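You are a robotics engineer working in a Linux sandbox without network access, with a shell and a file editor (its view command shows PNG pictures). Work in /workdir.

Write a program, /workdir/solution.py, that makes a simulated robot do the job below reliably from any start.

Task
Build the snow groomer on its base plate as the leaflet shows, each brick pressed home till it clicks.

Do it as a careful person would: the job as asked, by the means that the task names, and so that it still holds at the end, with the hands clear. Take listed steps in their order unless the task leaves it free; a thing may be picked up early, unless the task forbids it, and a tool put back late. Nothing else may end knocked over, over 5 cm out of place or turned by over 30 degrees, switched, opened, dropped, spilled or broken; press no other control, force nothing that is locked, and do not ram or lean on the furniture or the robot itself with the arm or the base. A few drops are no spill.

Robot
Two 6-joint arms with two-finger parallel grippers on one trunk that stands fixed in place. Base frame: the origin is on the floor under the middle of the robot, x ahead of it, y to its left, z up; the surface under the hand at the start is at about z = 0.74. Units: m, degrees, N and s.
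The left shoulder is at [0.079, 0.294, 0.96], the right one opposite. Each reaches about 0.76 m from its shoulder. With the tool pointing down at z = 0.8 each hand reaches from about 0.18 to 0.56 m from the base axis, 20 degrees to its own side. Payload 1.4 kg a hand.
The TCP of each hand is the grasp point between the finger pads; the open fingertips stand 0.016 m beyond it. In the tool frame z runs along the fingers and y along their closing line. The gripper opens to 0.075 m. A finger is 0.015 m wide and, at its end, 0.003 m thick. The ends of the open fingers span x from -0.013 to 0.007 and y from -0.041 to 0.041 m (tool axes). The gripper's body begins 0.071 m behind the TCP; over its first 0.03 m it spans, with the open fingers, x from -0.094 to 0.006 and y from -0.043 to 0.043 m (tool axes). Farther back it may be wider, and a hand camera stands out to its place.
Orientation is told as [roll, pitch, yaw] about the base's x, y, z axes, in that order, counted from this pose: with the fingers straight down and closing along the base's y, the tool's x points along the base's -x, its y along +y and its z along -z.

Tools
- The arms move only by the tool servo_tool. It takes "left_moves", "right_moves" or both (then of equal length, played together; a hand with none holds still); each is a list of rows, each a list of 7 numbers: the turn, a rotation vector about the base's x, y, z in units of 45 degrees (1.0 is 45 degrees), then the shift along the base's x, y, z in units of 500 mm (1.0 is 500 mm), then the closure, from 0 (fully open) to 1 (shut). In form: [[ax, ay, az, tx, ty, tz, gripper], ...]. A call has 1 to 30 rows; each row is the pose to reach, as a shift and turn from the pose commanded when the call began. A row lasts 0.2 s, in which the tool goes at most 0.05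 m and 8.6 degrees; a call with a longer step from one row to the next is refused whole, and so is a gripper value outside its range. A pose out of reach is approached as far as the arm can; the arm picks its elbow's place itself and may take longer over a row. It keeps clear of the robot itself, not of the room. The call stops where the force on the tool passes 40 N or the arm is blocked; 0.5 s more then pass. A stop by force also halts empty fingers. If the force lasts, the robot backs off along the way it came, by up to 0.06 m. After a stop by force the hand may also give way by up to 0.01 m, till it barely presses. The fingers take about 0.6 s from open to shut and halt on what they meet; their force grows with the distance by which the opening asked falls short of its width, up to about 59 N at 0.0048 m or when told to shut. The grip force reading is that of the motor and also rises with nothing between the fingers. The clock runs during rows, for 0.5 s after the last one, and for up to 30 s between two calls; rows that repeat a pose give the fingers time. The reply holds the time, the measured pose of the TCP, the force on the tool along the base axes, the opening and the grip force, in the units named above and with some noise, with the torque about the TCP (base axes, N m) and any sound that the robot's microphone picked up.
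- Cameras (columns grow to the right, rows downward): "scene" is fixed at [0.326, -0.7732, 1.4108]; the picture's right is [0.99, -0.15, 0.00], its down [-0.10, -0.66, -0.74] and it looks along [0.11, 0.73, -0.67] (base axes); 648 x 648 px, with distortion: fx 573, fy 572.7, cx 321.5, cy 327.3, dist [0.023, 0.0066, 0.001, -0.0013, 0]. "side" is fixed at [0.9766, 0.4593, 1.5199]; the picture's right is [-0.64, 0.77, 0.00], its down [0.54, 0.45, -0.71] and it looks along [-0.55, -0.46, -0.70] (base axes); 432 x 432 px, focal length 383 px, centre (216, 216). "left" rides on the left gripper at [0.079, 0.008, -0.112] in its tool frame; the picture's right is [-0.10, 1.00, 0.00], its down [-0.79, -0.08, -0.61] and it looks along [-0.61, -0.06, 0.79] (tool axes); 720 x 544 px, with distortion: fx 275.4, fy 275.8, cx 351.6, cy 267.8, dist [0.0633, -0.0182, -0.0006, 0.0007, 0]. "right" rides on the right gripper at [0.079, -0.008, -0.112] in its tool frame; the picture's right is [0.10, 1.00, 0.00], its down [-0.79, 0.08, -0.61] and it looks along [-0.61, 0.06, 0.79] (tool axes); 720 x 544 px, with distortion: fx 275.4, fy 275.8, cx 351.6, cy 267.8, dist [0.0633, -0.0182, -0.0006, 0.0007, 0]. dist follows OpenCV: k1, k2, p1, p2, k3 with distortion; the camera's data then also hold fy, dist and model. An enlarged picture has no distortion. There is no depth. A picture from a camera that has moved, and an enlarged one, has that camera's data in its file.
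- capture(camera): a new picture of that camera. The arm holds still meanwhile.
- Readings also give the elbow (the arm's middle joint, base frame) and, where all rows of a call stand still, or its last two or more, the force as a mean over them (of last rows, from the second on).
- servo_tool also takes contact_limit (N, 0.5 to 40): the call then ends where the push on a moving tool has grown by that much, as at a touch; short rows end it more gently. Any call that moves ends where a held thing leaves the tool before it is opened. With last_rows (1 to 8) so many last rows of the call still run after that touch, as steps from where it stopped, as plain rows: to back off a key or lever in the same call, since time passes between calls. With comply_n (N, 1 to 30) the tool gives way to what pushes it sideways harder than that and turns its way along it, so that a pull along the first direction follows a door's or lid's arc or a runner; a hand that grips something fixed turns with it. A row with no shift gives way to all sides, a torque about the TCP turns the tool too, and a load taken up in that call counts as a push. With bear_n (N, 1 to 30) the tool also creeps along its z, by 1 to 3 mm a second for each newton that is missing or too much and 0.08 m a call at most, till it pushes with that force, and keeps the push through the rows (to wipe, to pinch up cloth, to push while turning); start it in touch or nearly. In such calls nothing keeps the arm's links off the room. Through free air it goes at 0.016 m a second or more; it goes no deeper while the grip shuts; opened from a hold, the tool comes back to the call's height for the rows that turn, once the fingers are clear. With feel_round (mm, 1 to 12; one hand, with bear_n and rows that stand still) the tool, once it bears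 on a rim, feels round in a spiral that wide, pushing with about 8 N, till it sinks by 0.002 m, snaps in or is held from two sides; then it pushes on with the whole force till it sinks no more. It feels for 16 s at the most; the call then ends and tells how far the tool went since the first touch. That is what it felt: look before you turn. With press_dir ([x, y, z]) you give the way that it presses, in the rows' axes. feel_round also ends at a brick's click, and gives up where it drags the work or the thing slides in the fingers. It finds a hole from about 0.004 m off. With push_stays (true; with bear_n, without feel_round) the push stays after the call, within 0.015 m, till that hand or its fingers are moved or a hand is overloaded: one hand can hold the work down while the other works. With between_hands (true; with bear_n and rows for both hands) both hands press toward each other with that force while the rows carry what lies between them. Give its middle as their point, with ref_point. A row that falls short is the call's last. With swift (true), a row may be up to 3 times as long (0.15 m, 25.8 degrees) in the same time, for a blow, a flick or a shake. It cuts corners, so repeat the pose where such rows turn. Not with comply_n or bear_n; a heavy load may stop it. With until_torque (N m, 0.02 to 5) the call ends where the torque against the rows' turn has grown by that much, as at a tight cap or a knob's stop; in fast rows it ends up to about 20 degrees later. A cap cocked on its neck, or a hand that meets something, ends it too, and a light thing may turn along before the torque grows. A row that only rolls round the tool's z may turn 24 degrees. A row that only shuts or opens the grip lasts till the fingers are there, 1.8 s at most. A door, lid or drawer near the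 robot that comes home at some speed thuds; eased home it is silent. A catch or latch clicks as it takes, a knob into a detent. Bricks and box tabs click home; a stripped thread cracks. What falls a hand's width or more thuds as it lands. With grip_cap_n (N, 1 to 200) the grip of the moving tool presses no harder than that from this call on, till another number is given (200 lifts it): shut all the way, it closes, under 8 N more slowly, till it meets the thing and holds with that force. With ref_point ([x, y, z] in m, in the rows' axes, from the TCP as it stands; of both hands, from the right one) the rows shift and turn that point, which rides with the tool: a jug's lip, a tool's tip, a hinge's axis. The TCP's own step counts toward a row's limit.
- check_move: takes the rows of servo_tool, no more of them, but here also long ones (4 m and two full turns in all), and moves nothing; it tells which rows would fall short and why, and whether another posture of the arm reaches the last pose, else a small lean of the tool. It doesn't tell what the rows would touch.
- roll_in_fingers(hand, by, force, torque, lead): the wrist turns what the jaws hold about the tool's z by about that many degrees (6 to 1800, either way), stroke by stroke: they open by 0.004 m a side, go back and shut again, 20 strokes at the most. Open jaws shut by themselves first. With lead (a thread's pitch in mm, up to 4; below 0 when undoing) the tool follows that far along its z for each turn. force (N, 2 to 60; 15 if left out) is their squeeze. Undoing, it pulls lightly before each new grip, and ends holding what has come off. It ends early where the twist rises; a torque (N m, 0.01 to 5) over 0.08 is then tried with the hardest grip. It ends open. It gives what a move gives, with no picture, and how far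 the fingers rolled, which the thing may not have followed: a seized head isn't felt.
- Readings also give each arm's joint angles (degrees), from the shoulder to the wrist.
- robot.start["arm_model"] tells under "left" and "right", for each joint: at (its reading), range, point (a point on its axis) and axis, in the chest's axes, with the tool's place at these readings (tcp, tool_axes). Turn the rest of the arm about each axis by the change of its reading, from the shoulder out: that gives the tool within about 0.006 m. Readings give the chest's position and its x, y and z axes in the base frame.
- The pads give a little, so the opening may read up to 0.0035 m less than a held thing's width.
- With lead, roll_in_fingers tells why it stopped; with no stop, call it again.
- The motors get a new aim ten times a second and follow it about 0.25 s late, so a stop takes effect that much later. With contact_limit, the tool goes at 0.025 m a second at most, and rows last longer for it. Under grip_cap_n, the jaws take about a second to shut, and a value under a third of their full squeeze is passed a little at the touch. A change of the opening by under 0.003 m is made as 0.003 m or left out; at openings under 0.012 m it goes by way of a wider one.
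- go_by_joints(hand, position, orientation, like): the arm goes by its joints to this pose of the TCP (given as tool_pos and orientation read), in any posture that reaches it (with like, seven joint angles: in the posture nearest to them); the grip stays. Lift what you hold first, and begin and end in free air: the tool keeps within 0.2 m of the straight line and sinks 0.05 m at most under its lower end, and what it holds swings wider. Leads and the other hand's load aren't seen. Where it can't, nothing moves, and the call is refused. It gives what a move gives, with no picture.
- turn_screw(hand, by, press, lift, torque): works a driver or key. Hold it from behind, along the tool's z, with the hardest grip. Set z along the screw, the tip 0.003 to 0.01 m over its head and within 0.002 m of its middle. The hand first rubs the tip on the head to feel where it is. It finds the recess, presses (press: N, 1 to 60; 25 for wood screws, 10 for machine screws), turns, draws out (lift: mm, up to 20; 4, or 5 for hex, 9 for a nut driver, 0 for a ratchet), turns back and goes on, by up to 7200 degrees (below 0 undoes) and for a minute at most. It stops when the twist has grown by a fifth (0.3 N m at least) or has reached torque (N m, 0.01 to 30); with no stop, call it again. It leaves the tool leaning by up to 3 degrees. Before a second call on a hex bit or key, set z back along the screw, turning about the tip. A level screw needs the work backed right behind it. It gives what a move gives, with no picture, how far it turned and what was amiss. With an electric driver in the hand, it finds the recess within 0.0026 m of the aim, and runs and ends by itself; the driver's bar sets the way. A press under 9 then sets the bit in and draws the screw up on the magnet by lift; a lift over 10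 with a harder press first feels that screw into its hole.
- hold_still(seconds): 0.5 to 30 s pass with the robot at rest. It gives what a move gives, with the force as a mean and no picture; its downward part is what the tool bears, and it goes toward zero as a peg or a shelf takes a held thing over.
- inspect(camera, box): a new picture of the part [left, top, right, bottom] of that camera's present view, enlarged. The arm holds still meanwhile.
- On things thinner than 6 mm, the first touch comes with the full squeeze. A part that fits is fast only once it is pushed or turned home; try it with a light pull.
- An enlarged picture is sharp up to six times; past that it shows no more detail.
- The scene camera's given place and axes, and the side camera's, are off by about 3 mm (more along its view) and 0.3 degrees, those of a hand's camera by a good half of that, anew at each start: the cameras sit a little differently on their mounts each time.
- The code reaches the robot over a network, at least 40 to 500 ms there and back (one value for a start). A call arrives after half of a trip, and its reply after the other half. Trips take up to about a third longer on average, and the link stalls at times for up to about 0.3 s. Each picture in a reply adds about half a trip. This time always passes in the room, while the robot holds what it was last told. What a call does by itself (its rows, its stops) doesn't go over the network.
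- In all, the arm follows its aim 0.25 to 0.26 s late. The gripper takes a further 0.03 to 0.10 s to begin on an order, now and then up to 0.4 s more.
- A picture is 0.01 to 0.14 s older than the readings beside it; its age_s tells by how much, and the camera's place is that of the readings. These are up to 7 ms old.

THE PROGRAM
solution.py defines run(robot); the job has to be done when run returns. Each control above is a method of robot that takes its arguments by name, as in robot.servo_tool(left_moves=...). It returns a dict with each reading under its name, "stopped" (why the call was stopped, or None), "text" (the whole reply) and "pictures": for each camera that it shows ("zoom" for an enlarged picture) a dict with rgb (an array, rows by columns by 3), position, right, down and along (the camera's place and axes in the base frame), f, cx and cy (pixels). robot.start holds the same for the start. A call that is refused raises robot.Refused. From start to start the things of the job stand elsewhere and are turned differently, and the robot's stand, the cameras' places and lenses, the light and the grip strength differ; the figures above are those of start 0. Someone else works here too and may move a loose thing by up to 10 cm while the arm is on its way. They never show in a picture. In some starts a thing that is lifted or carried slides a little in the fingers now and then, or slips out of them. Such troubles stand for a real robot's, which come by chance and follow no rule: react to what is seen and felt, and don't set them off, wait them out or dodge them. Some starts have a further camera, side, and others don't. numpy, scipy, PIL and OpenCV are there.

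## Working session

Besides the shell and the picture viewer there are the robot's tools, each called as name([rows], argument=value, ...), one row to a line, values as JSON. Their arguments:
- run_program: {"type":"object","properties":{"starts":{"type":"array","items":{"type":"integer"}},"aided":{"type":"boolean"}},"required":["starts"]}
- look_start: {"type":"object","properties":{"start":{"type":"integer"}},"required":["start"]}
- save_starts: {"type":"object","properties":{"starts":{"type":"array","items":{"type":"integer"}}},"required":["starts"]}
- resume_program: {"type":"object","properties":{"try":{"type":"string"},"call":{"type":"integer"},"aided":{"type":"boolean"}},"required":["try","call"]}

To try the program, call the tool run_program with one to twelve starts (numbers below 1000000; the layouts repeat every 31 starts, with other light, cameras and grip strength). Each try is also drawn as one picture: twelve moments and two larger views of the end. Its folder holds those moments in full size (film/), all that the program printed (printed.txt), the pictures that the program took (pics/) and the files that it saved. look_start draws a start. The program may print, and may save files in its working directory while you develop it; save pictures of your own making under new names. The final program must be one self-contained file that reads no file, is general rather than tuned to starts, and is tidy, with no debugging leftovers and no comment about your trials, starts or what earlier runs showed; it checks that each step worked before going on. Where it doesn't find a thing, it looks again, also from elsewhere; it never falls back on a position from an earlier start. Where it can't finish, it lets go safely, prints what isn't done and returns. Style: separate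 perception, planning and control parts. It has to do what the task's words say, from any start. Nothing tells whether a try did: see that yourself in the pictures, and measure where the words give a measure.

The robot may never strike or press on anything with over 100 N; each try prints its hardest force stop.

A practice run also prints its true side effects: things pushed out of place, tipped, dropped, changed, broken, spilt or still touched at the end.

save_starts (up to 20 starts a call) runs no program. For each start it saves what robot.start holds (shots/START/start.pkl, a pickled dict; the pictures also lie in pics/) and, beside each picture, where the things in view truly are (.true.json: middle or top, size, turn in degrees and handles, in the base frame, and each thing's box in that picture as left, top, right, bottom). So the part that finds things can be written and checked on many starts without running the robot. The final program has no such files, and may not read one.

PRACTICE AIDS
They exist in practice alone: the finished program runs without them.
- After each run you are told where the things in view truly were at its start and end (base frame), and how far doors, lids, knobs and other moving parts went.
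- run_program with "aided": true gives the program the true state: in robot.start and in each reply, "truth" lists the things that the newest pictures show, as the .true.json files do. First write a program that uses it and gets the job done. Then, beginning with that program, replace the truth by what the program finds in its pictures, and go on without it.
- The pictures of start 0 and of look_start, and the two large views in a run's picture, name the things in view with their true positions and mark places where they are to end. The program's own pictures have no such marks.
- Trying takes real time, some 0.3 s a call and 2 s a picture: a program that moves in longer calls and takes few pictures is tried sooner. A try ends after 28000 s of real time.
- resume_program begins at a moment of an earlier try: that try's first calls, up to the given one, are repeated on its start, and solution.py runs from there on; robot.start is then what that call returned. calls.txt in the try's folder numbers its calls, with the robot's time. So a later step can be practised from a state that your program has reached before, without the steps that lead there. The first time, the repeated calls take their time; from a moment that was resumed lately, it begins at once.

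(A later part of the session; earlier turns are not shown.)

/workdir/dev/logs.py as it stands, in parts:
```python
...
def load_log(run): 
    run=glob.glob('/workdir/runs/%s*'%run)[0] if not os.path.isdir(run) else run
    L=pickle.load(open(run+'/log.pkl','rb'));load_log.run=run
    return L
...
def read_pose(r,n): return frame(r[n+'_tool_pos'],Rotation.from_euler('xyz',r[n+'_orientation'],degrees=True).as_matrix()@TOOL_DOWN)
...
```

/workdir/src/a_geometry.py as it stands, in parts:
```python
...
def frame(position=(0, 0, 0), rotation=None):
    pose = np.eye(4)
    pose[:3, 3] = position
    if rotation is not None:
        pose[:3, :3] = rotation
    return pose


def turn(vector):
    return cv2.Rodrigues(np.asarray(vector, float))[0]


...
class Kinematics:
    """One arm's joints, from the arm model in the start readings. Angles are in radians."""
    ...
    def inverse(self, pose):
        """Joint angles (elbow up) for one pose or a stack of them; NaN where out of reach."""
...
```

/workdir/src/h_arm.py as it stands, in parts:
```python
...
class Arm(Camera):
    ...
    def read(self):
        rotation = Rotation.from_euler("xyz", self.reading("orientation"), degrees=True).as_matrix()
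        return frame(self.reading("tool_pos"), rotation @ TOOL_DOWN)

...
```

```bash
cd /workdir
awk -F'[][]' '$2>=380' runs/016_start53/trace.txt | cut -c1-150 | head -150
```

```text
[380]    held 0.76 -0.4 -0.9 -0.8 -0.1 -0.1 -0.2
[382]    model 0.65 -3.0 2.1 3.2 0.2 0.4 0.3
[382]    E -0.4 -1.1 37.1 -0.3 0.2 -1.2 | off 1.51 sc 0.70 0.65 F -2.8 -2.0 -0.1
[384]    E -1.3 1.8 27.8 -0.1 0.6 0.2 | off 2.32 sc 0.71 0.63 F 5.2 2.5 -0.7
[386]    model 0.58 0.5 -0.7 -0.4 -0.0 -0.1 -0.0
[386]    E 1.5 2.6 10.1 0.1 -0.2 0.3 | off 3.10 sc 0.61 0.58 F 2.4 2.4 0.2
[388]    model 0.56 1.9 1.2 0.5 0.0 0.1 -0.2
[388]    E -0.7 0.9 4.5 -0.2 0.1 0.3 | off 1.26 sc 0.57 0.56 F 4.5 3.4 -0.6
[390]    model 0.57 0.1 -0.0 0.0 -0.0 -0.0 -0.0
[390]    E 1.7 0.8 7.0 0.0 -0.2 0.2 | off 1.99 sc 0.60 0.57 F -0.2 0.0 -2.0
[392]    model 0.57 -0.0 -0.0 0.0 -0.0 -0.0 0.0
[392]    E 1.9 0.9 7.1 0.1 -0.2 0.2 | off 2.15 sc 0.61 0.57 F -0.6 -0.2 -0.7
[393]    bear 10   F 2.5 3.6 11.1 
[394]    model 0.56 0.5 -0.7 -2.8 -0.2 -0.1 -0.0
[394]    E 1.1 0.1 4.0 0.1 -0.2 0.1 | off 1.13 sc 0.58 0.56 F 2.5 3.6 11.1
[395]       ~ {'bear_n': 20, 'feel_round': 3}  the right tool went since the first touch: [-0.0009, -0.0002, -0.0013]
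[395]    bear 20 {'feel_round': 3}  F 2.4 2.1 8.5 
[396]    held 0.56 -0.0 -0.4 0.2 -1.3 0.1 -0.1
[396]    model 0.55 -0.4 -0.5 0.5 0.0 -0.1 0.1
[396]    E 0.0 0.2 2.9 -0.3 -0.5 -0.2 | off 0.25 sc 0.56 0.55 F 2.4 2.1 8.5
[397]       ~ {'bear_n': 30}  heard: click
[397]    bear 30   F -0.3 -0.9 28.6 CLICK
[400] STEP relay yellow 1x2 brick left 0/32 cost 3.2 from [0.467 0.096] to [0.39 0.09] t=687
[403]    near 0.74 4.4 -0.9 -4.6 -0.1 0.0 0.8
[405]    near 0.74 0.2 0.3 0.0 0.1 -0.1 0.1
[407]    shut 30.9 0.2 0.9 0.4 -0.1 0.4 -0.2
[409]    held 0.75 -0.7 -0.3 0.5 0.1 -0.5 0.3
[413]       ~ {'contact_limit': 4} contact
[415] STEP BUILD yellow 1x2 brick right 0/32 cost 0.0 from [0.391 0.089] to [ 0.024 -0.032] t=713
[418]    near 0.77 -3.5 4.4 3.1 0.5 0.7 -0.2
[420]    near 0.79 -0.4 0.1 0.2 0.3 0.1 0.1
[422]    shut 30.9 1.9 0.4 -0.8 -0.1 -0.1 -0.1
[424]    held 0.76 -2.3 0.6 1.1 0.3 -0.4 0.4
[426]    held 0.72 -0.5 -0.2 0.5 -0.5 0.1 -0.2
[426]    model 0.71 0.9 0.1 2.7 0.3 0.2 -0.1
[426]    E -0.3 -1.0 21.5 0.1 0.6 -0.7 | off 1.05 sc 0.72 0.71 F 3.9 1.8 -0.8
[428]    E -0.0 -3.0 17.0 -0.4 0.2 -0.0 | off 3.04 sc 0.72 0.70 F 0.8 1.1 0.3
[430]    E -1.3 -2.9 7.6 -0.0 -0.2 0.0 | off 3.22 sc 0.74 0.70 F -0.4 -1.0 1.5
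[432]    E -2.5 -1.0 5.2 0.4 -0.3 0.1 | off 2.70 sc 0.73 0.72 F 0.4 -0.2 0.6
[434]    E 1.5 -2.3 7.8 -0.1 -0.4 -0.1 | off 2.74 sc 0.75 0.70 F 2.7 2.1 -0.9
[436]    E -0.3 0.7 5.0 0.4 -0.0 -0.0 | off 0.76 sc 0.73 0.70 F 2.7 1.4 -0.6
[437]    bear 10   F 1.7 2.4 11.9 
[438]    E -0.5 0.7 4.5 -0.5 0.8 0.4 | off 0.91 sc 0.72 0.71 F 1.7 2.4 11.9
[439]    bear 10  wipe F -4.2 -2.2 10.4 
[440]    E -0.5 0.6 4.7 -0.0 1.2 0.1 | off 0.81 sc 0.75 0.70 F -4.2 -2.2 10.4
[443]    E 1.7 -0.2 4.8 -0.1 0.5 -0.0 | off 1.75 sc 0.74 0.71 F 4.6 3.0 -1.5
[445]    E 2.5 -2.7 6.9 0.1 -0.4 -0.0 | off 3.71 sc 0.74 0.70 F 3.9 3.5 -1.0
[447]    E -0.3 0.1 6.9 0.1 -0.3 -0.1 | off 0.32 sc 0.73 0.70 F 3.3 1.9 -0.3
[448]    bear 10   F 2.6 2.5 11.9 
[449]    E 0.7 -1.5 4.6 -0.4 -0.6 -0.1 | off 1.69 sc 0.74 0.72 F 2.6 2.5 11.9
[450]       ~ {'bear_n': 20, 'feel_round': 3}  the right tool went since the first touch: [0.0, -0.0001, 0.0002]
[450]    bear 20 {'feel_round': 3}  F -2.4 -0.4 8.6 
[451]    E 1.0 -1.7 4.9 -1.3 -1.0 -0.6 | off 1.98 sc 0.72 0.71 F -2.4 -0.4 8.6
[454]    E -2.2 3.1 6.0 0.0 -0.2 -0.4 | off 3.86 sc 0.73 0.72 F 0.0 0.2 -1.5
[456]    E 1.4 -2.6 11.0 -0.4 -0.6 -0.1 | off 2.92 sc 0.74 0.71 F 0.3 0.2 0.1
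[458]    E -0.1 -0.7 6.8 -0.0 -0.2 0.2 | off 0.67 sc 0.73 0.71 F -2.2 -1.0 1.0
[459]       ~ {'bear_n': 10}  heard: click
[459]    bear 10   F -2.1 -0.8 9.7 CLICK
[460]    E 0.2 0.1 0.1 0.4 -0.2 0.7 | off 0.31 sc 0.75 0.71 F -2.1 -0.8 9.7
[460]    bear 30   F -2.1 -0.8 9.7 CLICK
[463] STEP relay yellow 1x2 brick left 0/32 cost 3.2 from [0.429 0.177] to [0.37 0.11] t=794
[466]    near 0.79 -1.4 -3.2 -1.5 0.2 -1.0 0.8
[468]    near 0.75 -1.4 -0.6 -2.2 -0.3 1.1 -0.4
[470]    shut 30.9 -0.3 -0.9 1.7 0.0 -0.4 -0.4
[472]    held 0.77 0.3 -0.3 0.9 0.1 -0.5 0.2
[476]       ~ {'contact_limit': 4} contact
[478] STEP BUILD yellow 1x2 brick right 0/32 cost 0.0 from [0.37 0.11] to [0.024 0.032] t=821
[481]    near 0.79 -4.6 4.7 3.5 0.7 0.6 0.4
[483]    near 0.82 -1.7 -0.1 0.5 -0.0 0.4 0.2
[485]    shut 30.9 0.1 -0.1 -1.1 -0.1 0.0 0.1
[487]    held 0.79 -0.5 0.5 0.9 0.2 -0.4 0.0
[490]    held 0.71 -0.5 -0.1 0.6 -0.2 0.1 -0.1
[490]    model 0.70 -0.3 3.0 2.8 0.2 0.0 0.1
[490]    E -2.9 1.2 20.9 0.3 0.2 -0.2 | off 3.16 sc 0.71 0.70 F 2.2 2.1 0.1
[492]    E -0.9 -3.1 14.8 -0.4 -0.1 -0.0 | off 3.23 sc 0.71 0.69 F -2.6 -1.5 0.4
[494]    E -1.3 -2.6 7.1 -0.1 0.1 -0.0 | off 2.88 sc 0.73 0.71 F -1.8 0.2 0.0
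[496]    E -1.3 -1.6 5.0 0.0 0.1 0.0 | off 2.09 sc 0.71 0.71 F 3.8 1.8 0.1
[498]    E -0.3 0.2 4.7 0.1 0.3 0.2 | off 0.38 sc 0.73 0.71 F 3.7 2.1 -1.3
[499]       ~ {'bear_n': 10}  heard: click
[499]    bear 10   F 3.1 1.6 11.4 CLICK
[500]    E -0.0 -0.0 0.4 -0.2 0.3 0.3 | off 0.08 sc 0.73 0.70 F 3.1 1.6 11.4
[500]    bear 30   F 3.1 1.6 11.4 CLICK
[503] STEP BUILD red 2x6 brick right 10/32 cost 0.8 from [ 0.405 -0.261] to [0. 0.] t=862
[505]    near 0.84 6.1 -0.3 -1.6 0.2 -0.1 -1.4
[507]    near 0.84 0.8 0.1 0.2 0.0 -0.0 -0.0
[509]    shut 30.7 -0.4 0.3 0.5 0.0 -0.2 0.1
[513]    model 0.70 1.9 -1.0 2.3 0.1 0.3 -0.2
[513]    E -4.6 1.2 38.9 -0.2 0.2 0.4 | off 4.99 sc 0.75 0.70 F -4.3 -1.2 -1.0
[515]    E -0.7 -3.9 26.8 -0.7 -0.4 0.1 | off 4.00 sc 0.74 0.69 F 5.0 2.3 0.2
[517]    E -2.6 0.8 11.5 0.2 0.1 -0.1 | off 2.79 sc 0.74 0.70 F -0.5 -0.1 0.4
[519]    E -0.3 -0.5 5.1 0.1 0.1 -0.3 | off 0.67 sc 0.73 0.69 F 3.1 1.3 0.8
[520]    bear 10   F -1.5 -0.2 11.1 
[521]    E 0.1 -0.5 3.8 0.3 0.1 -0.1 | off 0.54 sc 0.74 0.69 F -1.5 -0.2 11.1
[522]    bear 10  wipe F -4.7 -2.7 10.6 
[523]    E 0.1 -0.1 2.8 0.1 0.1 -0.0 | off 0.15 sc 0.74 0.71 F -4.7 -2.7 10.6
[524]       ~ {'bear_n': 30}  heard: click, click
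[524]    bear 30   F -6.9 -3.2 28.8 CLICK
[527] STEP relay red 2x6 brick left 0/32 cost 6.6 from [0.439 0.36 ] to [0.37 0.11] t=900
[530]    near 0.78 -1.1 -1.4 -3.1 -0.0 -0.4 -0.3
[532]    near 0.77 -0.5 -0.5 -0.1 0.0 0.2 -0.2
[534]    shut 30.9 -0.8 0.8 1.9 -0.3 0.0 0.3
[536]    held 0.75 -0.2 0.7 0.8 -0.3 -0.3 -0.1
[540]       ~ {'contact_limit': 4} contact
[542] STEP BUILD red 2x6 brick right 10/25t cost 2.9 from [0.37 0.11] to [-0.032  0.   ] t=926
[546]    near 0.82 0.3 6.1 5.2 1.1 0.1 -0.0
[548]    near 0.83 -0.2 -0.3 0.0 -0.0 0.0 0.0
[550]       ~ {'contact_limit': 3} contact
[553] MISHAP the right hand shut at 0 mm instead of 25 mm
[555]    found  | missing 0
[555] STEP BUILD red 2x6 brick right 10/25t cost 5.2 from [0.371 0.116] to [-0.032  0.   ] t=955
[557]    near 0.83 -1.1 -1.5 5.1 1.0 0.1 1.3
[559]    near 0.83 0.2 -0.0 0.9 0.1 -0.1 -0.0
[564]       ~ {'contact_limit': 3} contact
[565] MISHAP the right hand didn't come down on the face that it aimed at
[567]    found  | missing 0
[567] STEP BUILD red 2x6 brick right 10/25t cost 5.0 from [0.37  0.115] to [-0.032  0.   ] t=975
[569]    near 0.81 -0.6 -0.8 5.5 1.1 -0.3 0.1
[571]    near 0.84 0.5 -0.1 0.9 0.1 -0.0 0.1
[576]       ~ {'contact_limit': 3} contact
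[577] MISHAP the right hand didn't come down on the face that it aimed at
[579]    found  | missing 0
[579] STEP BUILD red 2x6 brick right 10/25t cost 5.3 from [0.37  0.114] to [-0.032  0.   ] t=995
[581]    near 0.83 -1.1 1.2 5.2 1.0 -0.0 0.1
[583]    near 0.83 1.0 -0.5 1.0 0.2 -0.0 -0.1
[586]       ~ {'contact_limit': 3} contact
[587] MISHAP the right hand didn't come down on the face that it aimed at
[588] END cpu 131
```

```bash
cd /workdir; cat exp/e5.py | head -60; ls exp; cat exp/common.py; cat dev/load.py dev/tools.py
```

```text
def run(robot):
    link=Link(robot);w=World();H=[Hand(link,n,w) for n in('left','right')]
    t=link.readings['truth'];t=t['things'] if isinstance(t,dict) else t
    t=[x for x in t if 'base' in x['name']][0];P0=upright(*t['centre'][:2],.74,np.radians(t['yaw']));w.plate=P0
    rng=np.random.default_rng(1);out=[]
    for a,spin in zip(H,(65,0)):
        [h.park() for h in H if h is not a]
        d=P0[:2,3]-a.model.base;az=np.degrees(np.arctan2(d[1],d[0]));r=min(np.linalg.norm(d),.49 if spin else .45)
        if np.linalg.norm(d)>.6: continue
        a.go(stance(a.model,az,r,.075,0,spin),.02)
        v=a.look(apply(P0,BASE_PLATE.corners),300);P,sc=fit_model(v,alone(BASE_PLATE),P0,span=.02)
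        def meas():
            nonlocal P
            v=a.look(apply(P,BASE_PLATE.corners),300);P,sc=fit_model(v,alone(BASE_PLATE),P,span=.004)
            return P0@inv(P)@v.tool
        def send(ps): link.call('servo_tool',**{a.name+'_moves':[[*(np.degrees(p[3:])/45),*(p[:3]/.5),0.] for p in ps]})
        K=a.model.kinematics;q=a.q;F=K.forward(q)
        def tw(dq): G=K.forward(q+dq);return np.r_[(G-F)[:3,3],rotvec(G[:3,:3]@F[:3,:3].T)]
        up=np.r_[0,0,.01,0,0,0];dq=K.inverse(raised(F,.01))-K.inverse(F)
        least=np.radians([.3,.5,.8,1,1,1]);dq2=np.where(abs(dq)<least,np.where(dq<-1e-4,-1,1)*least,dq)
        print(a.name,'sc %.2f'%sc,np.degrees(q).round(),'dq',np.degrees(dq).round(1),'dither',(tw(dq2)[:3]*1e3).round(1))
        S={'direct':lambda D:[D],'hold':lambda D:[D]*8,'peck3':lambda D:[D+up*k for k in(1,.5,0)],'peck6':lambda D:[D+up*k for k in(1,1,.75,.5,.25,0)],'dith6':lambda D:[D+tw(dq2)*k for k in(1,1,.75,.5,.25,0)]}
        for name,f in S.items():
            send(f(np.zeros(6)));T=meas();R=a.read;E=[];tot=np.zeros(6)
            for i in range(7):
                D=np.r_[rng.uniform(-.0012,.0012,2),0,0,0,0]-tot*.5;tot+=D;send(f(D));T2=meas();R2=a.read
                E.append(np.r_[(T2-T)[:3,3]-D[:3],(R2-R)[:3,3]-D[:3],rotvec(T2[:3,:3]@T[:3,:3].T)*.0573]*1e3);T,R=T2,R2
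            print('  ',name,'rms true/read/deg',np.sqrt(np.mean(np.square(E),0)).round(2).tolist())
    pickle.dump(LOG,open('log.pkl','wb'))
cal0.py
common.py
dimdata.pkl
e1.py
e2.py
e3.py
e4.py
e5.py
fing.py
fit0.pkl
fit0.py
lib0.py
t1.py
t2.py
t3.py
t4.py
class X:
    def __init__(s,robot,h='right'):
        s.link=Link(robot);s.arms={n:Arm(s.link,n) for n in('left','right')};s.a=s.arms[h]
        s.T=truths(s.link);s.plate=[p for k,p in s.T if k is BASE_PLATE][0];s.parts=alone(BASE_PLATE);s.k=0
    def fit_plate(s,v,span,others=()):
        P,sc=search(v,s.parts,s.plate,[span,span,0,0,0,span*3],FREE,others,step=.002)
        R=[(P,sc)]
        if span>.006:
            for d in[(1,0),(-1,0),(0,1),(0,-1),(1,1),(-1,-1),(1,-1),(-1,1)]:
                Q=P@upright(d[0]*PITCH,d[1]*PITCH,0,0);Q=refine([v],s.parts,Q,FREE,others);R.append((Q,match(v,s.parts,Q,others)))
        return max(R,key=lambda x:x[1])
    def calib(s):
        a=s.a;c=s.plate[:3,3];S=[]
        for off,yaw,p,r in[((0,0,.13),20,0,0),((.03,0,.09),20,-20,0),((0,0,.08),-60,0,0),((0,0,.08),20,0,10),((0,0,.08),100,0,0)]:
            a.move(tool_pose(c+off,yaw,p,r));v=a.look(apply(s.plate,BASE_PLATE.corners)[:],300)
            P,sc=s.fit_plate(v,.02);S.append(Sighting(a.errors,v.q,v.read,inv(v.pose)@P));0
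            Q=calibrate(S,s.plate,[.0005,.0005,.0003,.008])
        s.plate=Q;print(np.degrees(a.errors.values[:9]).round(2),(a.errors.values[9:]*1e3).round(1))
    def pick(s,shape,P,grasp,opening,force=200):
        """grasp = tool pose in brick frame"""
        a=s.a;a.closure=1-opening/OPEN
        a.move(shifted(a.pose,[0,0,max(0,.86-a.pose[2,3])]));a.move(shifted(P@grasp,[0,0,.09]));a.move(shifted(P@grasp,[0,0,.035]))
        v=a.look(apply(P,shape.outline*1.6),160)
        Q,sc=search(v,alone(shape),P,[.01,.01,0,0,0,.1],ON_TABLE);print('pick',shape,round(sc,2),fmt(inv(P)@Q),'free',fmt(inv(Q)@refine([v],alone(shape),Q,FREE)))
        s.save(overlay(v,[(alone(shape),Q)],k=1))
        G=Q@grasp;a.settle(shifted(G,[0,0,.035]));a.move(G,.012);a.settle(G);0
        a.grip(0,grip_cap_n=force);0
        s.held=inv(a.pose)@Q;s.shape=shape
        a.move(shifted(G,[0,0,.05]),.02);s.inhand()
    def inhand(s,v=None):
        a=s.a;v=v or a.look(apply(a.pose@s.held,s.shape.outline*1.3),140)
        Q,sc=search(v,alone(s.shape),v.tool@s.held,[.003,.003,.003,.04,.04,0],FREE*[1,1,1,.3,.3,.3],step=.0015)
        H=inv(v.tool)@Q;print(' inhand',round(sc,2),fmt(inv(s.held)@H));s.held=H;s.save(overlay(v,[(alone(s.shape),Q)],k=1))
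    def save(s,im): cv2.imwrite('dbg%02d.png'%s.k,im);s.k+=1
    def measure(s,seat,tag='',save=False):
        a=s.a;v=a.look(apply(a.pose,np.array([[.07,.06,.02],[.07,-.06,.02],[-.03,0,.02]])),330)
        B=refine([v],alone(s.shape),v.tool@s.held,FREE*.2)
        P,sc=s.fit_plate(v,.005,[(s.shape,B)]);moved=fmt(inv(s.plate)@P);s.plate=P
        E=inv(P@seat)@B
        if not getattr(s,'quiet',0): print('  m',tag,np.round(fmt(E),1).tolist(),'sc %.2f %.2f'%(sc,match(v,alone(s.shape),B)),'plate',np.round(moved,1)[[0,1,2,5]].tolist(),'slip',np.round(fmt(inv(v.tool@s.held)@B),1).tolist(),'F',a.force)
        s.held=inv(v.tool)@B
        if save:s.save(overlay(v,[(s.parts,P),(alone(s.shape),B)],k=1))
        return E
    def over(s,seat,h,off=np.eye(4)): return s.plate@seat@upright(0,0,h,0)@off@inv(s.held)
    def align(s,seat,h=.008,off=np.eye(4),n=4):
        a=s.a;a.move(shifted(a.pose,[0,0,max(0,.87-a.pose[2,3])]));a.move(s.over(seat,.06));a.move(s.over(seat,.02));s.measure(seat,'hover')
        for i in range(n):
            a.move(s.over(seat,h,off));E=inv(upright(0,0,h,0)@off)@s.measure(seat,'align',i==0)
            if np.linalg.norm(E[:2,3])<.0005:break
def grasp_of(z,yaw=0,pitch=0,x=0,y=0):
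    """fingertip centre at (x,y,z) of the brick"""
    G=tool_pose((x,y,z),yaw,pitch);return G@frame((0,0,-TIP))
import glob as _g
for _f in sorted(_g.glob('/workdir/src/*.py'))+['/workdir/dev/tools.py']:
    exec(compile(open(_f).read(),_f,'exec'))
np.set_printoptions(suppress=True,linewidth=200)
# dev-only helpers, appended to experiments
import pickle
NAMES={'light blue base plate':BASE_PLATE,'yellow two-by-four sloped brick':YELLOW_SLOPE,'grey two-by-four brick':GREY_2X4,'black two-by-two sloped brick':BLACK_SLOPE,'black two-by-four brick':BLACK_2X4,'red two-by-six brick':RED_2X6,'yellow one-by-two brick':YELLOW_1X2,'white two-by-four brick':WHITE_2X4,'red two-by-four sloped brick':RED_SLOPE,'red two-by-four building plate':RED_PLATE,'orange round brick':ORANGE_ROUND,'grey round brick':GREY_ROUND}
def true_pose(t):
    s=NAMES[t['name']]
    yaw=np.radians(t['yaw'])+(0 if s.form=='slope' or s is BASE_PLATE else np.pi/2)
    return s,upright(*t['centre'][:2],t['foot_top_z'][0],yaw)
def overlay(view,items,others=(),k=2,crop=None):
    im=cv2.resize(view.rgb[:,:,::-1],None,fx=k,fy=k,interpolation=cv2.INTER_CUBIC)
    im=(255*(im/255.)**.7).astype(np.uint8);allp=[]
    for i,(parts,pose) in enumerate(items):
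        oth=list(others)+[(s,p2@p) for j,(pp,p2) in enumerate(items) if j!=i for s,p in pp]
        e=Edges(view,parts,pose,oth)
        u=(view.project(apply(pose,e.points))+.5)*k-.5;allp.append(u)
        for x in u: cv2.circle(im,tuple(np.round(x*8).astype(int)),6,[(0,255,0),(255,0,255),(0,255,255)][i%3],-1,cv2.LINE_AA,3)
    if crop is not None and len(allp[-1]):
        c=allp[-1].mean(0).astype(int);im=cv2.getRectSubPix(im,crop,(float(c[0]),float(c[1])))
    return im
def fmt(T): return np.r_[T[:3,3]*1e3,np.degrees(rotvec(T))].round(2).tolist()
LOG=[]
_init=Link.__init__
def _start(self,robot):
    _init(self,robot);LOG.append(('start',{},dict(robot.start)))
Link.__init__=_start
_call=Link.call
def _logged(self,name,**a):
    r=_call(self,name,**a)
    extra=[x for x in r['text'].split('\n') if not x.startswith(('left_','right_','chest','time_s','right joints','left joints','taken','stops so far','stopped in')) and 'has an f, cx' not in x]
    if extra or r['stopped']: print('   [%d]'%len(LOG),(r['stopped'] or '').split('hand): ')[-1].split('; the comm')[0],*extra)
    LOG.append((name,a,{k:v for k,v in r.items()}))
    return r
Link.call=_logged
def save_log(): pickle.dump(LOG,open('log.pkl','wb'))
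def tool_pose(p,yaw,pitch=0,roll=0): return frame(p,Rotation.from_euler('xyz',[roll,pitch,yaw],degrees=True).as_matrix()@TOOL_DOWN)
def truths(link):
    t=link.readings['truth'];t=t['things'] if isinstance(t,dict) else t
    return [true_pose(x) for x in t]
```

```bash
cd /workdir; ls -la --time-style=full-iso runs/016_start34 runs/016_start53 | cut -c20-120; ls -la --time-style=full-iso runs/016_start34/pics | sed -n '4p;$p'; ls -la --time-style=full-iso runs/016_start53/pics | sed -n '4p;$p'; ls runs/016_start53/pics | wc -l
cat > /tmp/a.py <<'EOF'
exec(open('/workdir/dev/load.py').read());exec(open('/workdir/dev/logs.py').read())
L=load_log('016_start53')
for i in (429,431,437,450,550):
    print(i,L[i][0],{k:(np.round(v,4).tolist()[-1] if 'moves' in k else v) for k,v in L[i][1].items()});print(L[i][2]['text'][:900]);print()
print(L[430][2]['pictures'])
EOF
python3 /tmp/a.py
```

```text
 agent    4096 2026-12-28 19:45:58.638795861 +0000 .
 agent    4096 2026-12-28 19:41:21.342784165 +0000 ..
 agent    2884 1970-01-01 00:00:00.000000000 +0000 calls.txt
 agent    4096 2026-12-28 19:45:58.586795859 +0000 film
 agent 1201035 1970-01-01 00:00:00.000000000 +0000 film.png
 agent  236559 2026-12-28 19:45:37.666794976 +0000 log.pkl
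 agent    4096 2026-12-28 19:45:27.307715663 +0000 pics
 agent     837 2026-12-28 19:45:37.662794976 +0000 printed.txt
 agent  100814 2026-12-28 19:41:21.348244919 +0000 solution.py
 agent    4144 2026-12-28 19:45:37.662794976 +0000 trace.txt



 agent    4096 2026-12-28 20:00:34.454832801 +0000 .
 agent    4096 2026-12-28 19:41:21.342784165 +0000 ..
 agent   12663 1970-01-01 00:00:00.000000000 +0000 calls.txt
 agent    4096 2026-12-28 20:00:34.394832799 +0000 film
 agent 1242226 1970-01-01 00:00:00.000000000 +0000 film.png
 agent  976519 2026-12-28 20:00:11.294831824 +0000 log.pkl
 agent   20480 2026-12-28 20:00:06.513160590 +0000 pics
 agent     594 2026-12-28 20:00:11.286923054 +0000 printed.txt
 agent  100814 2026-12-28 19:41:20.289840842 +0000 solution.py
 agent   22247 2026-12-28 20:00:11.286923054 +0000 trace.txt
-rw-r--r-- 1 agent agent    278 1970-01-01 00:00:00.000000000 +0000 000_left.json
-rw-r--r-- 1 agent agent 405499 1970-01-01 00:00:00.000000000 +0000 168_zoom.png
-rw-r--r-- 1 agent agent    278 1970-01-01 00:00:00.000000000 +0000 000_left.json
-rw-r--r-- 1 agent agent 586057 1970-01-01 00:00:00.000000000 +0000 634_zoom.png
482
429 servo_tool {'right_moves': [0.0051, 0.0102, 0.0008, -0.0023, -0.0009, -0.0196, 1.0], 'contact_limit': 8}
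time_s: 741.9
left_tool_pos: [0.2766, 0.4077, 1.0006]
left_orientation: [1.4, -15.1, 23.5]
left_contact_force: [0.1, -0.6, -1.1]
left_wrist_torque: [0.02, 0.0, 0.01]
left_opening: 0.052
left_grasp_force: 0.1
left_joint angles: [-25.5, -10.8, 0.0, 108.9, 66.7, 90.8, -2.0]
left_elbow: [0.033, 0.2869, 1.219]
right_tool_pos: [0.4505, -0.0858, 0.7924]
right_orientation: [-1.5, -3.1, 88.4]
right_contact_force: [-0.4, -1.0, 1.5]
right_wrist_torque: [-0.02, 0.01, -0.03]
right_opening: 0.0309
right_grasp_force: 54.2
right_joint angles: [32.8, 50.1, 0.0, 75.6, 51.2, 88.3, -55.6]
right_elbow: [0.2469, -0.1801, 1.1291]
right joints allow a turn about the tool's z of: [180.0, -60.0]
chest position: [0.0, -0.0002, 0.9599]
chest axes: [[1.0, 0.0, 0.0], [0.0, 1.0, 0.0], [0.0, 0.0, 1.0]]
stops so far: 2, the hardest at 41 N

431 servo_tool {'right_moves': [0.0001, 0.0003, -0.0001, -0.0042, 0.0026, -0.0022, 1.0]}
time_s: 743.3
left_tool_pos: [0.2766, 0.4077, 1.0006]
left_orientation: [1.4, -15.1, 23.5]
left_contact_force: [-0.6, -0.5, -0.7]
left_wrist_torque: [-0.01, 0.02, -0.02]
left_opening: 0.052
left_grasp_force: 0.0
left_joint angles: [-25.5, -10.8, 0.0, 108.9, 66.7, 90.8, -2.0]
left_elbow: [0.033, 0.2869, 1.219]
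right_tool_pos: [0.4479, -0.0856, 0.79]
right_orientation: [-1.1, -3.1, 88.5]
right_contact_force: [0.4, -0.2, 0.6]
right_wrist_torque: [-0.04, 0.0, 0.02]
right_opening: 0.0309
right_grasp_force: 53.6
right_joint angles: [32.9, 50.2, 0.0, 76.2, 50.9, 88.0, -55.5]
right_elbow: [0.247, -0.179, 1.129]
right joints allow a turn about the tool's z of: [180.0, -60.0]
chest position: [0.0, -0.0002, 0.9599]
chest axes: [[1.0, 0.0, 0.0], [0.0, 1.0, 0.0], [0.0, 0.0, 1.0]]
stops so far: 2, the hardest at 41 N

437 servo_tool {'right_moves': [0.0, -0.0, 0.0, 0.0, 0.0, 0.0, 1.0], 'bear_n': 10, 'press_dir': [0.0, 0.0, -1.0]}
time_s: 750.0
left_tool_pos: [0.2766, 0.4077, 1.0006]
left_orientation: [1.4, -15.1, 23.5]
left_contact_force: [0.0, -0.9, -0.9]
left_mean force: [-0.18, -0.22, -0.03]
left_wrist_torque: [0.01, -0.01, 0.01]
left_opening: 0.052
left_grasp_force: 0.0
left_joint angles: [-25.5, -10.8, 0.0, 108.9, 66.7, 90.8, -2.0]
left_elbow: [0.033, 0.2869, 1.219]
right_tool_pos: [0.4462, -0.0846, 0.7871]
right_orientation: [-1.8, -2.4, 88.5]
right_contact_force: [1.7, 2.4, 11.9]
right_mean force: [1.57, 1.88, 9.78]
right_wrist_torque: [-0.01, -0.03, 0.02]
right_opening: 0.0309
right_grasp_force: 54.2
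right_joint angles: [33.5, 50.1, 0.0, 77.1, 50.0, 89.1, -55.0]
right_elbow: [0.2459, -0.177, 1.129]
right joints allow a turn about the tool's z of: [180.0, -60.0]
chest position: [-0.0002, -0.0001, 0.9599]
chest axes: [[1.0, 0.0, 0.0002], [0.0, 1.0, -0.0001], [-0.0002, 0.0001, 1.0]]
stops so far: 2, the hard

450 servo_tool {'right_moves': [0.0, 0.0, -0.0, 0.0, 0.0, 0.0, 1.0], 'bear_n': 20, 'press_dir': [0.0, 0.0, -1.0], 'feel_round': 3}
time_s: 781.0
left_tool_pos: [0.2766, 0.4076, 1.0005]
left_orientation: [1.3, -15.1, 23.5]
left_contact_force: [0.3, 0.1, 0.6]
left_mean force: [-0.1, -0.05, -0.07]
left_wrist_torque: [0.01, 0.01, -0.04]
left_opening: 0.052
left_grasp_force: 0.0
left_joint angles: [-25.5, -10.8, 0.0, 108.9, 66.8, 90.8, -2.0]
left_elbow: [0.0339, 0.287, 1.2191]
right_tool_pos: [0.448, -0.084, 0.7881]
right_orientation: [-2.5, -4.1, 87.8]
right_contact_force: [-2.4, -0.4, 8.6]
right_mean force: [-0.79, 1.43, 9.6]
right_wrist_torque: [0.01, 0.12, 0.02]
right_opening: 0.0309
right_grasp_force: 54.2
right_joint angles: [33.0, 49.0, 0.0, 78.7, 47.9, 88.1, -54.6]
right_elbow: [0.244, -0.18, 1.1329]
right joints allow a turn about the tool's z of: [180.0, -60.0]
the right tool went since the first touch: [0.0, -0.0001, 0.0002]
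chest position: [-0.0001, -0.0002, 0.9599]
chest axes: [[1.0, 0.0, 0.0001], [0.0, 1.0,

550 servo_tool {'right_moves': [0.0013, -0.006, -0.0036, -0.0, -0.001, -0.0262, 0.6099], 'contact_limit': 3}
time_s: 945.7
left_tool_pos: [0.276, 0.4084, 0.9999]
left_orientation: [1.2, -15.3, 24.0]
left_contact_force: [-0.8, -0.3, -1.3]
left_wrist_torque: [0.03, -0.04, 0.0]
left_opening: 0.052
left_grasp_force: 0.0
left_joint angles: [-25.8, -11.0, 0.0, 109.3, 66.4, 90.7, -1.8]
left_elbow: [0.0331, 0.2869, 1.2188]
right_tool_pos: [0.3686, 0.133, 0.7841]
right_orientation: [-0.2, -14.6, 91.2]
right_contact_force: [-3.6, -5.3, 0.5]
right_wrist_torque: [0.03, -0.03, 0.01]
right_opening: 0.0289
right_grasp_force: 0.1
right_joint angles: [54.6, 68.6, 0.0, 41.4, 58.0, 81.5, -35.7]
right_elbow: [0.214, -0.0831, 1.0561]
right joints allow a turn about the tool's z of: [160.0, -80.0]
chest position: [0.0, -0.0002, 0.9599]
chest axes: [[1.0, 0.0, 0.0], [0.0, 1.0, 0.0], [0.0, 0.0, 1.0]]
stops so far: 2, the hardest at 41 N
stopped in row 3 (right hand): the force on the tool changed by as much as was ask

{'zoom': {'position': array([ 0.4533, -0.171 ,  0.8986]), 'right': array([-0.9975, -0.0649, -0.0275]), 'down': array([-0.0671,  0.7531,  0.6544]), 'along': array([-0.0218,  0.6547, -0.7556]), 'f': 979.9, 'cx': 369.3, 'cy': 499.5, 'age_s': 0.09}}
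```

```bash
cd /workdir; cat > /tmp/a.py <<'EOF'
exec(open('/workdir/dev/load.py').read());exec(open('/workdir/dev/logs.py').read())
L=load_log('016_start53')
n='right'
K=Kinematics(L[0][2]['arm_model'][n],np.array(L[0][2]['chest position']))
prev=L[0][2];C=read_pose(prev,n)
for i in range(1,460):
    name,a,r=L[i]
    if name!='servo_tool' or n+'_moves' not in a: continue
    row=np.array(a[n+'_moves'][-1]);R0=read_pose(prev,n) if i==1 else Rlast;R=read_pose(r,n)
    step=lambda P: frame(P[:3,3]+row[3:6]*.5,turn(np.radians(row[:3]*45))@P[:3,:3])
    G=step(R0);C=step(C)
    special=r['stopped'] or 'bear_n' in a or 'out of reach' in r['text']
    if i>414: print(i,len(a[n+'_moves']),'cmd',(row[3:6]*500).round(1),'read-G',((R-G)[:3,3]*1e3).round(1),'read-C',((R-C)[:3,3]*1e3).round(1),'dq cmd',np.degrees(K.inverse(G)-K.inverse(R0)).round(1),'q-G',np.degrees(K.inverse(R)-K.inverse(G)).round(1),'F',r[n+'_contact_force'],'*'*bool(special))
    if special: C=R
    Rlast=R
print(L[550][2]['text'][-400:])
EOF
python3 /tmp/a.py | sed 's/  */ /g; s/\[ /[/g; s/ \]/]/g'
```

```text
Traceback (most recent call last):
  File "/tmp/a.py", line 9, in <module>
    row=np.array(a[n+'_moves'][-1]);R0=read_pose(prev,n) if i==1 else Rlast;R=read_pose(r,n)
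                                                                      ^^^^^
NameError: name 'Rlast' is not defined. Did you mean: 'list'?
```

```bash
cd /workdir; sed -i 's/^prev=L\[0\]\[2\];C=read_pose(prev,n)/prev=L[0][2];Rlast=C=read_pose(prev,n)/' /tmp/a.py; python3 /tmp/a.py | sed 's/  */ /g; s/\[ /[/g; s/ \]/]/g'
```

```text
417 26 cmd [96.4 506.3 -207.2] read-G [-0.8 1. 0.7] read-C [2.5 1.3 -20.6] dq cmd [69.5 76. -62.3 1.4 0.2 90.1] q-G [0. -0.2 0.2 -0.2 -0.3 -0.] F [-5.0, -4.7, 0.4] 
419 1 cmd [1. 4.4 -5.6] read-G [0.5 -2. 0.] read-C [3. -0.7 -20.5] dq cmd [0.1 1.2 -0.9 -0.7 -0.5 0.3] q-G [-0.1 -0.1 0.2 0.1 0.3 -0.1] F [-4.0, -4.4, 0.9] 
421 6 cmd [-0.8 2.2 -27.8] read-G [-0.5 1.1 1.] read-C [2.5 0.5 -19.5] dq cmd [0.1 1.6 3.4 -5.5 -0.3 0.] q-G [0.1 0.1 -0.5 0.4 0. 0.2] F [-0.1, 0.3, 1.1] 
422 1 cmd [0. 0. 0.] read-G [-0.6 0.5 -0.2] read-C [1.9 1. -19.7] dq cmd [0. 0. 0. 0. 0. 0.] q-G [0.1 -0.1 0.3 -0.3 0.1 0.] F [-0.5, -1.2, 1.8] 
423 3 cmd [0. 0.1 30.] read-G [0.6 0.2 -4.2] read-C [2.5 1.2 -23.9] dq cmd [0. -2.1 -2.8 4.9 -0. 0.] q-G [-0. 0.6 -0.3 -0.2 0. -0.] F [-1.1, -2.5, -0.4] 
425 29 cmd [59. -198.4 13.9] read-G [-1.1 -0.4 1.4] read-C [1.3 0.8 -22.6] dq cmd [-12.8 -17.3 28.9 -10.7 1.1 -145.1] q-G [0. 0. -0.4 0.7 0. 0.5] F [3.9, 1.8, -0.8] 
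427 2 cmd [0.9 -0.3 -7.4] read-G [0.5 0.8 1.9] read-C [1.8 1.6 -20.6] dq cmd [-0.2 0.3 1.2 -1.9 -0.4 -0.9] q-G [0.2 -0.1 -0.2 0.1 0.4 0.1] F [0.8, 1.1, 0.3] 
429 2 cmd [-1.1 -0.5 -9.8] read-G [1.2 -1. 0.9] read-C [3.1 0.6 -19.7] dq cmd [-0.1 0.8 0.8 -1.4 -0.5 -0.1] q-G [-0.2 -0. -0.2 0.1 0. -0.3] F [-0.4, -1.0, 1.5] 
431 1 cmd [-2.1 1.3 -1.1] read-G [-0.5 -1.1 -1.3] read-C [2.6 -0.5 -21.] dq cmd [0.3 -0.1 0.5 -0.4 0. 0.3] q-G [-0.2 0.2 -0. 0.2 -0.2 -0.3] F [0.4, -0.2, 0.6] 
433 1 cmd [0.1 2.8 1.8] read-G [0.6 1.6 1.2] read-C [3.2 1.1 -19.8] dq cmd [0.4 -0. -0.4 0.2 0.4 0.6] q-G [0. -0.2 -0. -0.1 -0.3 -0.1] F [2.7, 2.1, -0.9] 
435 1 cmd [-1.1 -0.9 -1.] read-G [-1.5 -0.6 -1.9] read-C [1.7 0.5 -21.7] dq cmd [-0. -0.2 0.7 -0.4 -0. -0.] q-G [0. 0.3 -0. 0.2 -0.1 0.1] F [2.7, 1.4, -0.6] 
437 12 cmd [0. 0. 0.] read-G [0.2 -1.9 -3.] read-C [1.9 -1.4 -24.7] dq cmd [0. 0. 0. 0. 0. 0.] q-G [0.2 0.1 0.7 -0.8 1. 0.] F [1.7, 2.4, 11.9] *
439 15 cmd [3.1 2.3 0.] read-G [-2.8 -1.9 -0.3] read-C [-2.8 -1.9 -0.3] dq cmd [0. 0.9 -1.6 0.8 0. 0.] q-G [0. -0.1 0.3 0.4 0.1 0.3] F [-4.2, -2.2, 10.4] *
441 1 cmd [0. 0. 6.9] read-G [0.4 -0.2 -5.2] read-C [0.4 -0.2 -5.2] dq cmd [0. -0.6 -0.5 1.1 0. 0.] q-G [-0. 0.5 0.3 -0.8 -0. -0.] F [0.8, 1.6, 4.3] 
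442 1 cmd [-0. 0. 5.] read-G [1. 1.8 -3.5] read-C [1.4 1.6 -8.7] dq cmd [0. -0.5 -0.4 0.8 -0. 0.] q-G [-0.1 0.2 0.3 -1. -0.5 -0.] F [4.6, 3.0, -1.5] 
444 1 cmd [1.1 -1.5 2.3] read-G [1.8 2. 0.1] read-C [3.2 3.6 -8.7] dq cmd [-0.4 -0.5 0.3 -0. -0.5 -0.4] q-G [0. 0.3 -0.7 0.1 -0.1 0.1] F [3.9, 3.5, -1.0] 
446 1 cmd [-2. -2.4 -0.] read-G [-1.1 -0.4 -0.2] read-C [2.1 3.2 -8.9] dq cmd [-0.1 -0.7 1.2 -0.6 -0. -0.1] q-G [-0. -0.1 0.2 0. -0.1 0.1] F [3.3, 1.9, -0.3] 
448 12 cmd [0. 0. 0.] read-G [0.9 0.5 -4.5] read-C [3. 3.7 -13.4] dq cmd [0. 0. 0. 0. 0. 0.] q-G [0. 0.2 0.7 -1.3 0.1 0.] F [2.6, 2.5, 11.9] *
450 5 cmd [0. 0. 0.] read-G [-0.6 0.4 0.4] read-C [-0.6 0.4 0.4] dq cmd [0. 0. 0. 0. 0. 0.] q-G [0.1 -0.9 1.6 -1.6 0.2 0.5] F [-2.4, -0.4, 8.6] *
452 1 cmd [0. 0. 5.7] read-G [-2.3 -0.9 -4.6] read-C [-2.3 -0.9 -4.6] dq cmd [0. -0.5 -0.4 0.9 0. 0.] q-G [0.1 0.7 -0.1 0.3 -0. -0.2] F [-3.5, -1.6, 1.0] 
453 1 cmd [-0. -0. 5.] read-G [-1.6 -1.5 -2.8] read-C [-3.9 -2.4 -7.4] dq cmd [-0. -0.5 -0.4 0.8 -0. 0.] q-G [-0.1 0.2 0.3 -0.1 -0.1 -0.1] F [0.0, 0.2, -1.5] 
455 1 cmd [4.3 2.2 1.] read-G [1.2 1.4 3.1] read-C [-2.7 -1. -4.3] dq cmd [0. 1. -2.1 1.2 0.2 -0.3] q-G [0. -0.5 0. -0.2 -0.1 0.1] F [0.3, 0.2, 0.1] 
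457 1 cmd [-1.4 -1.1 -4.] read-G [-0.7 -0.5 -0.4] read-C [-3.4 -1.5 -4.7] dq cmd [0.1 0.6 -0.1 0.2 0.2 -0.1] q-G [-0.1 -0.2 0.4 -0.2 -0.2 -0.3] F [-2.2, -1.0, 1.0] 
459 12 cmd [0. 0. 0.] read-G [-0.1 -1.1 -8.2] read-C [-3.5 -2.6 -12.9] dq cmd [0. 0. 0. 0. 0. 0.] q-G [0. 0.9 0.4 -1. 0.4 0.] F [-2.1, -0.8, 9.7] *
ht_elbow: [0.214, -0.0831, 1.0561]
right joints allow a turn about the tool's z of: [160.0, -80.0]
chest position: [0.0, -0.0002, 0.9599]
chest axes: [[1.0, 0.0, 0.0], [0.0, 1.0, 0.0], [0.0, 0.0, 1.0]]
stops so far: 2, the hardest at 41 N
stopped in row 3 (right hand): the force on the tool changed by as much as was asked; the commanded pose now lies on the row's line, as far along as the tool got
```

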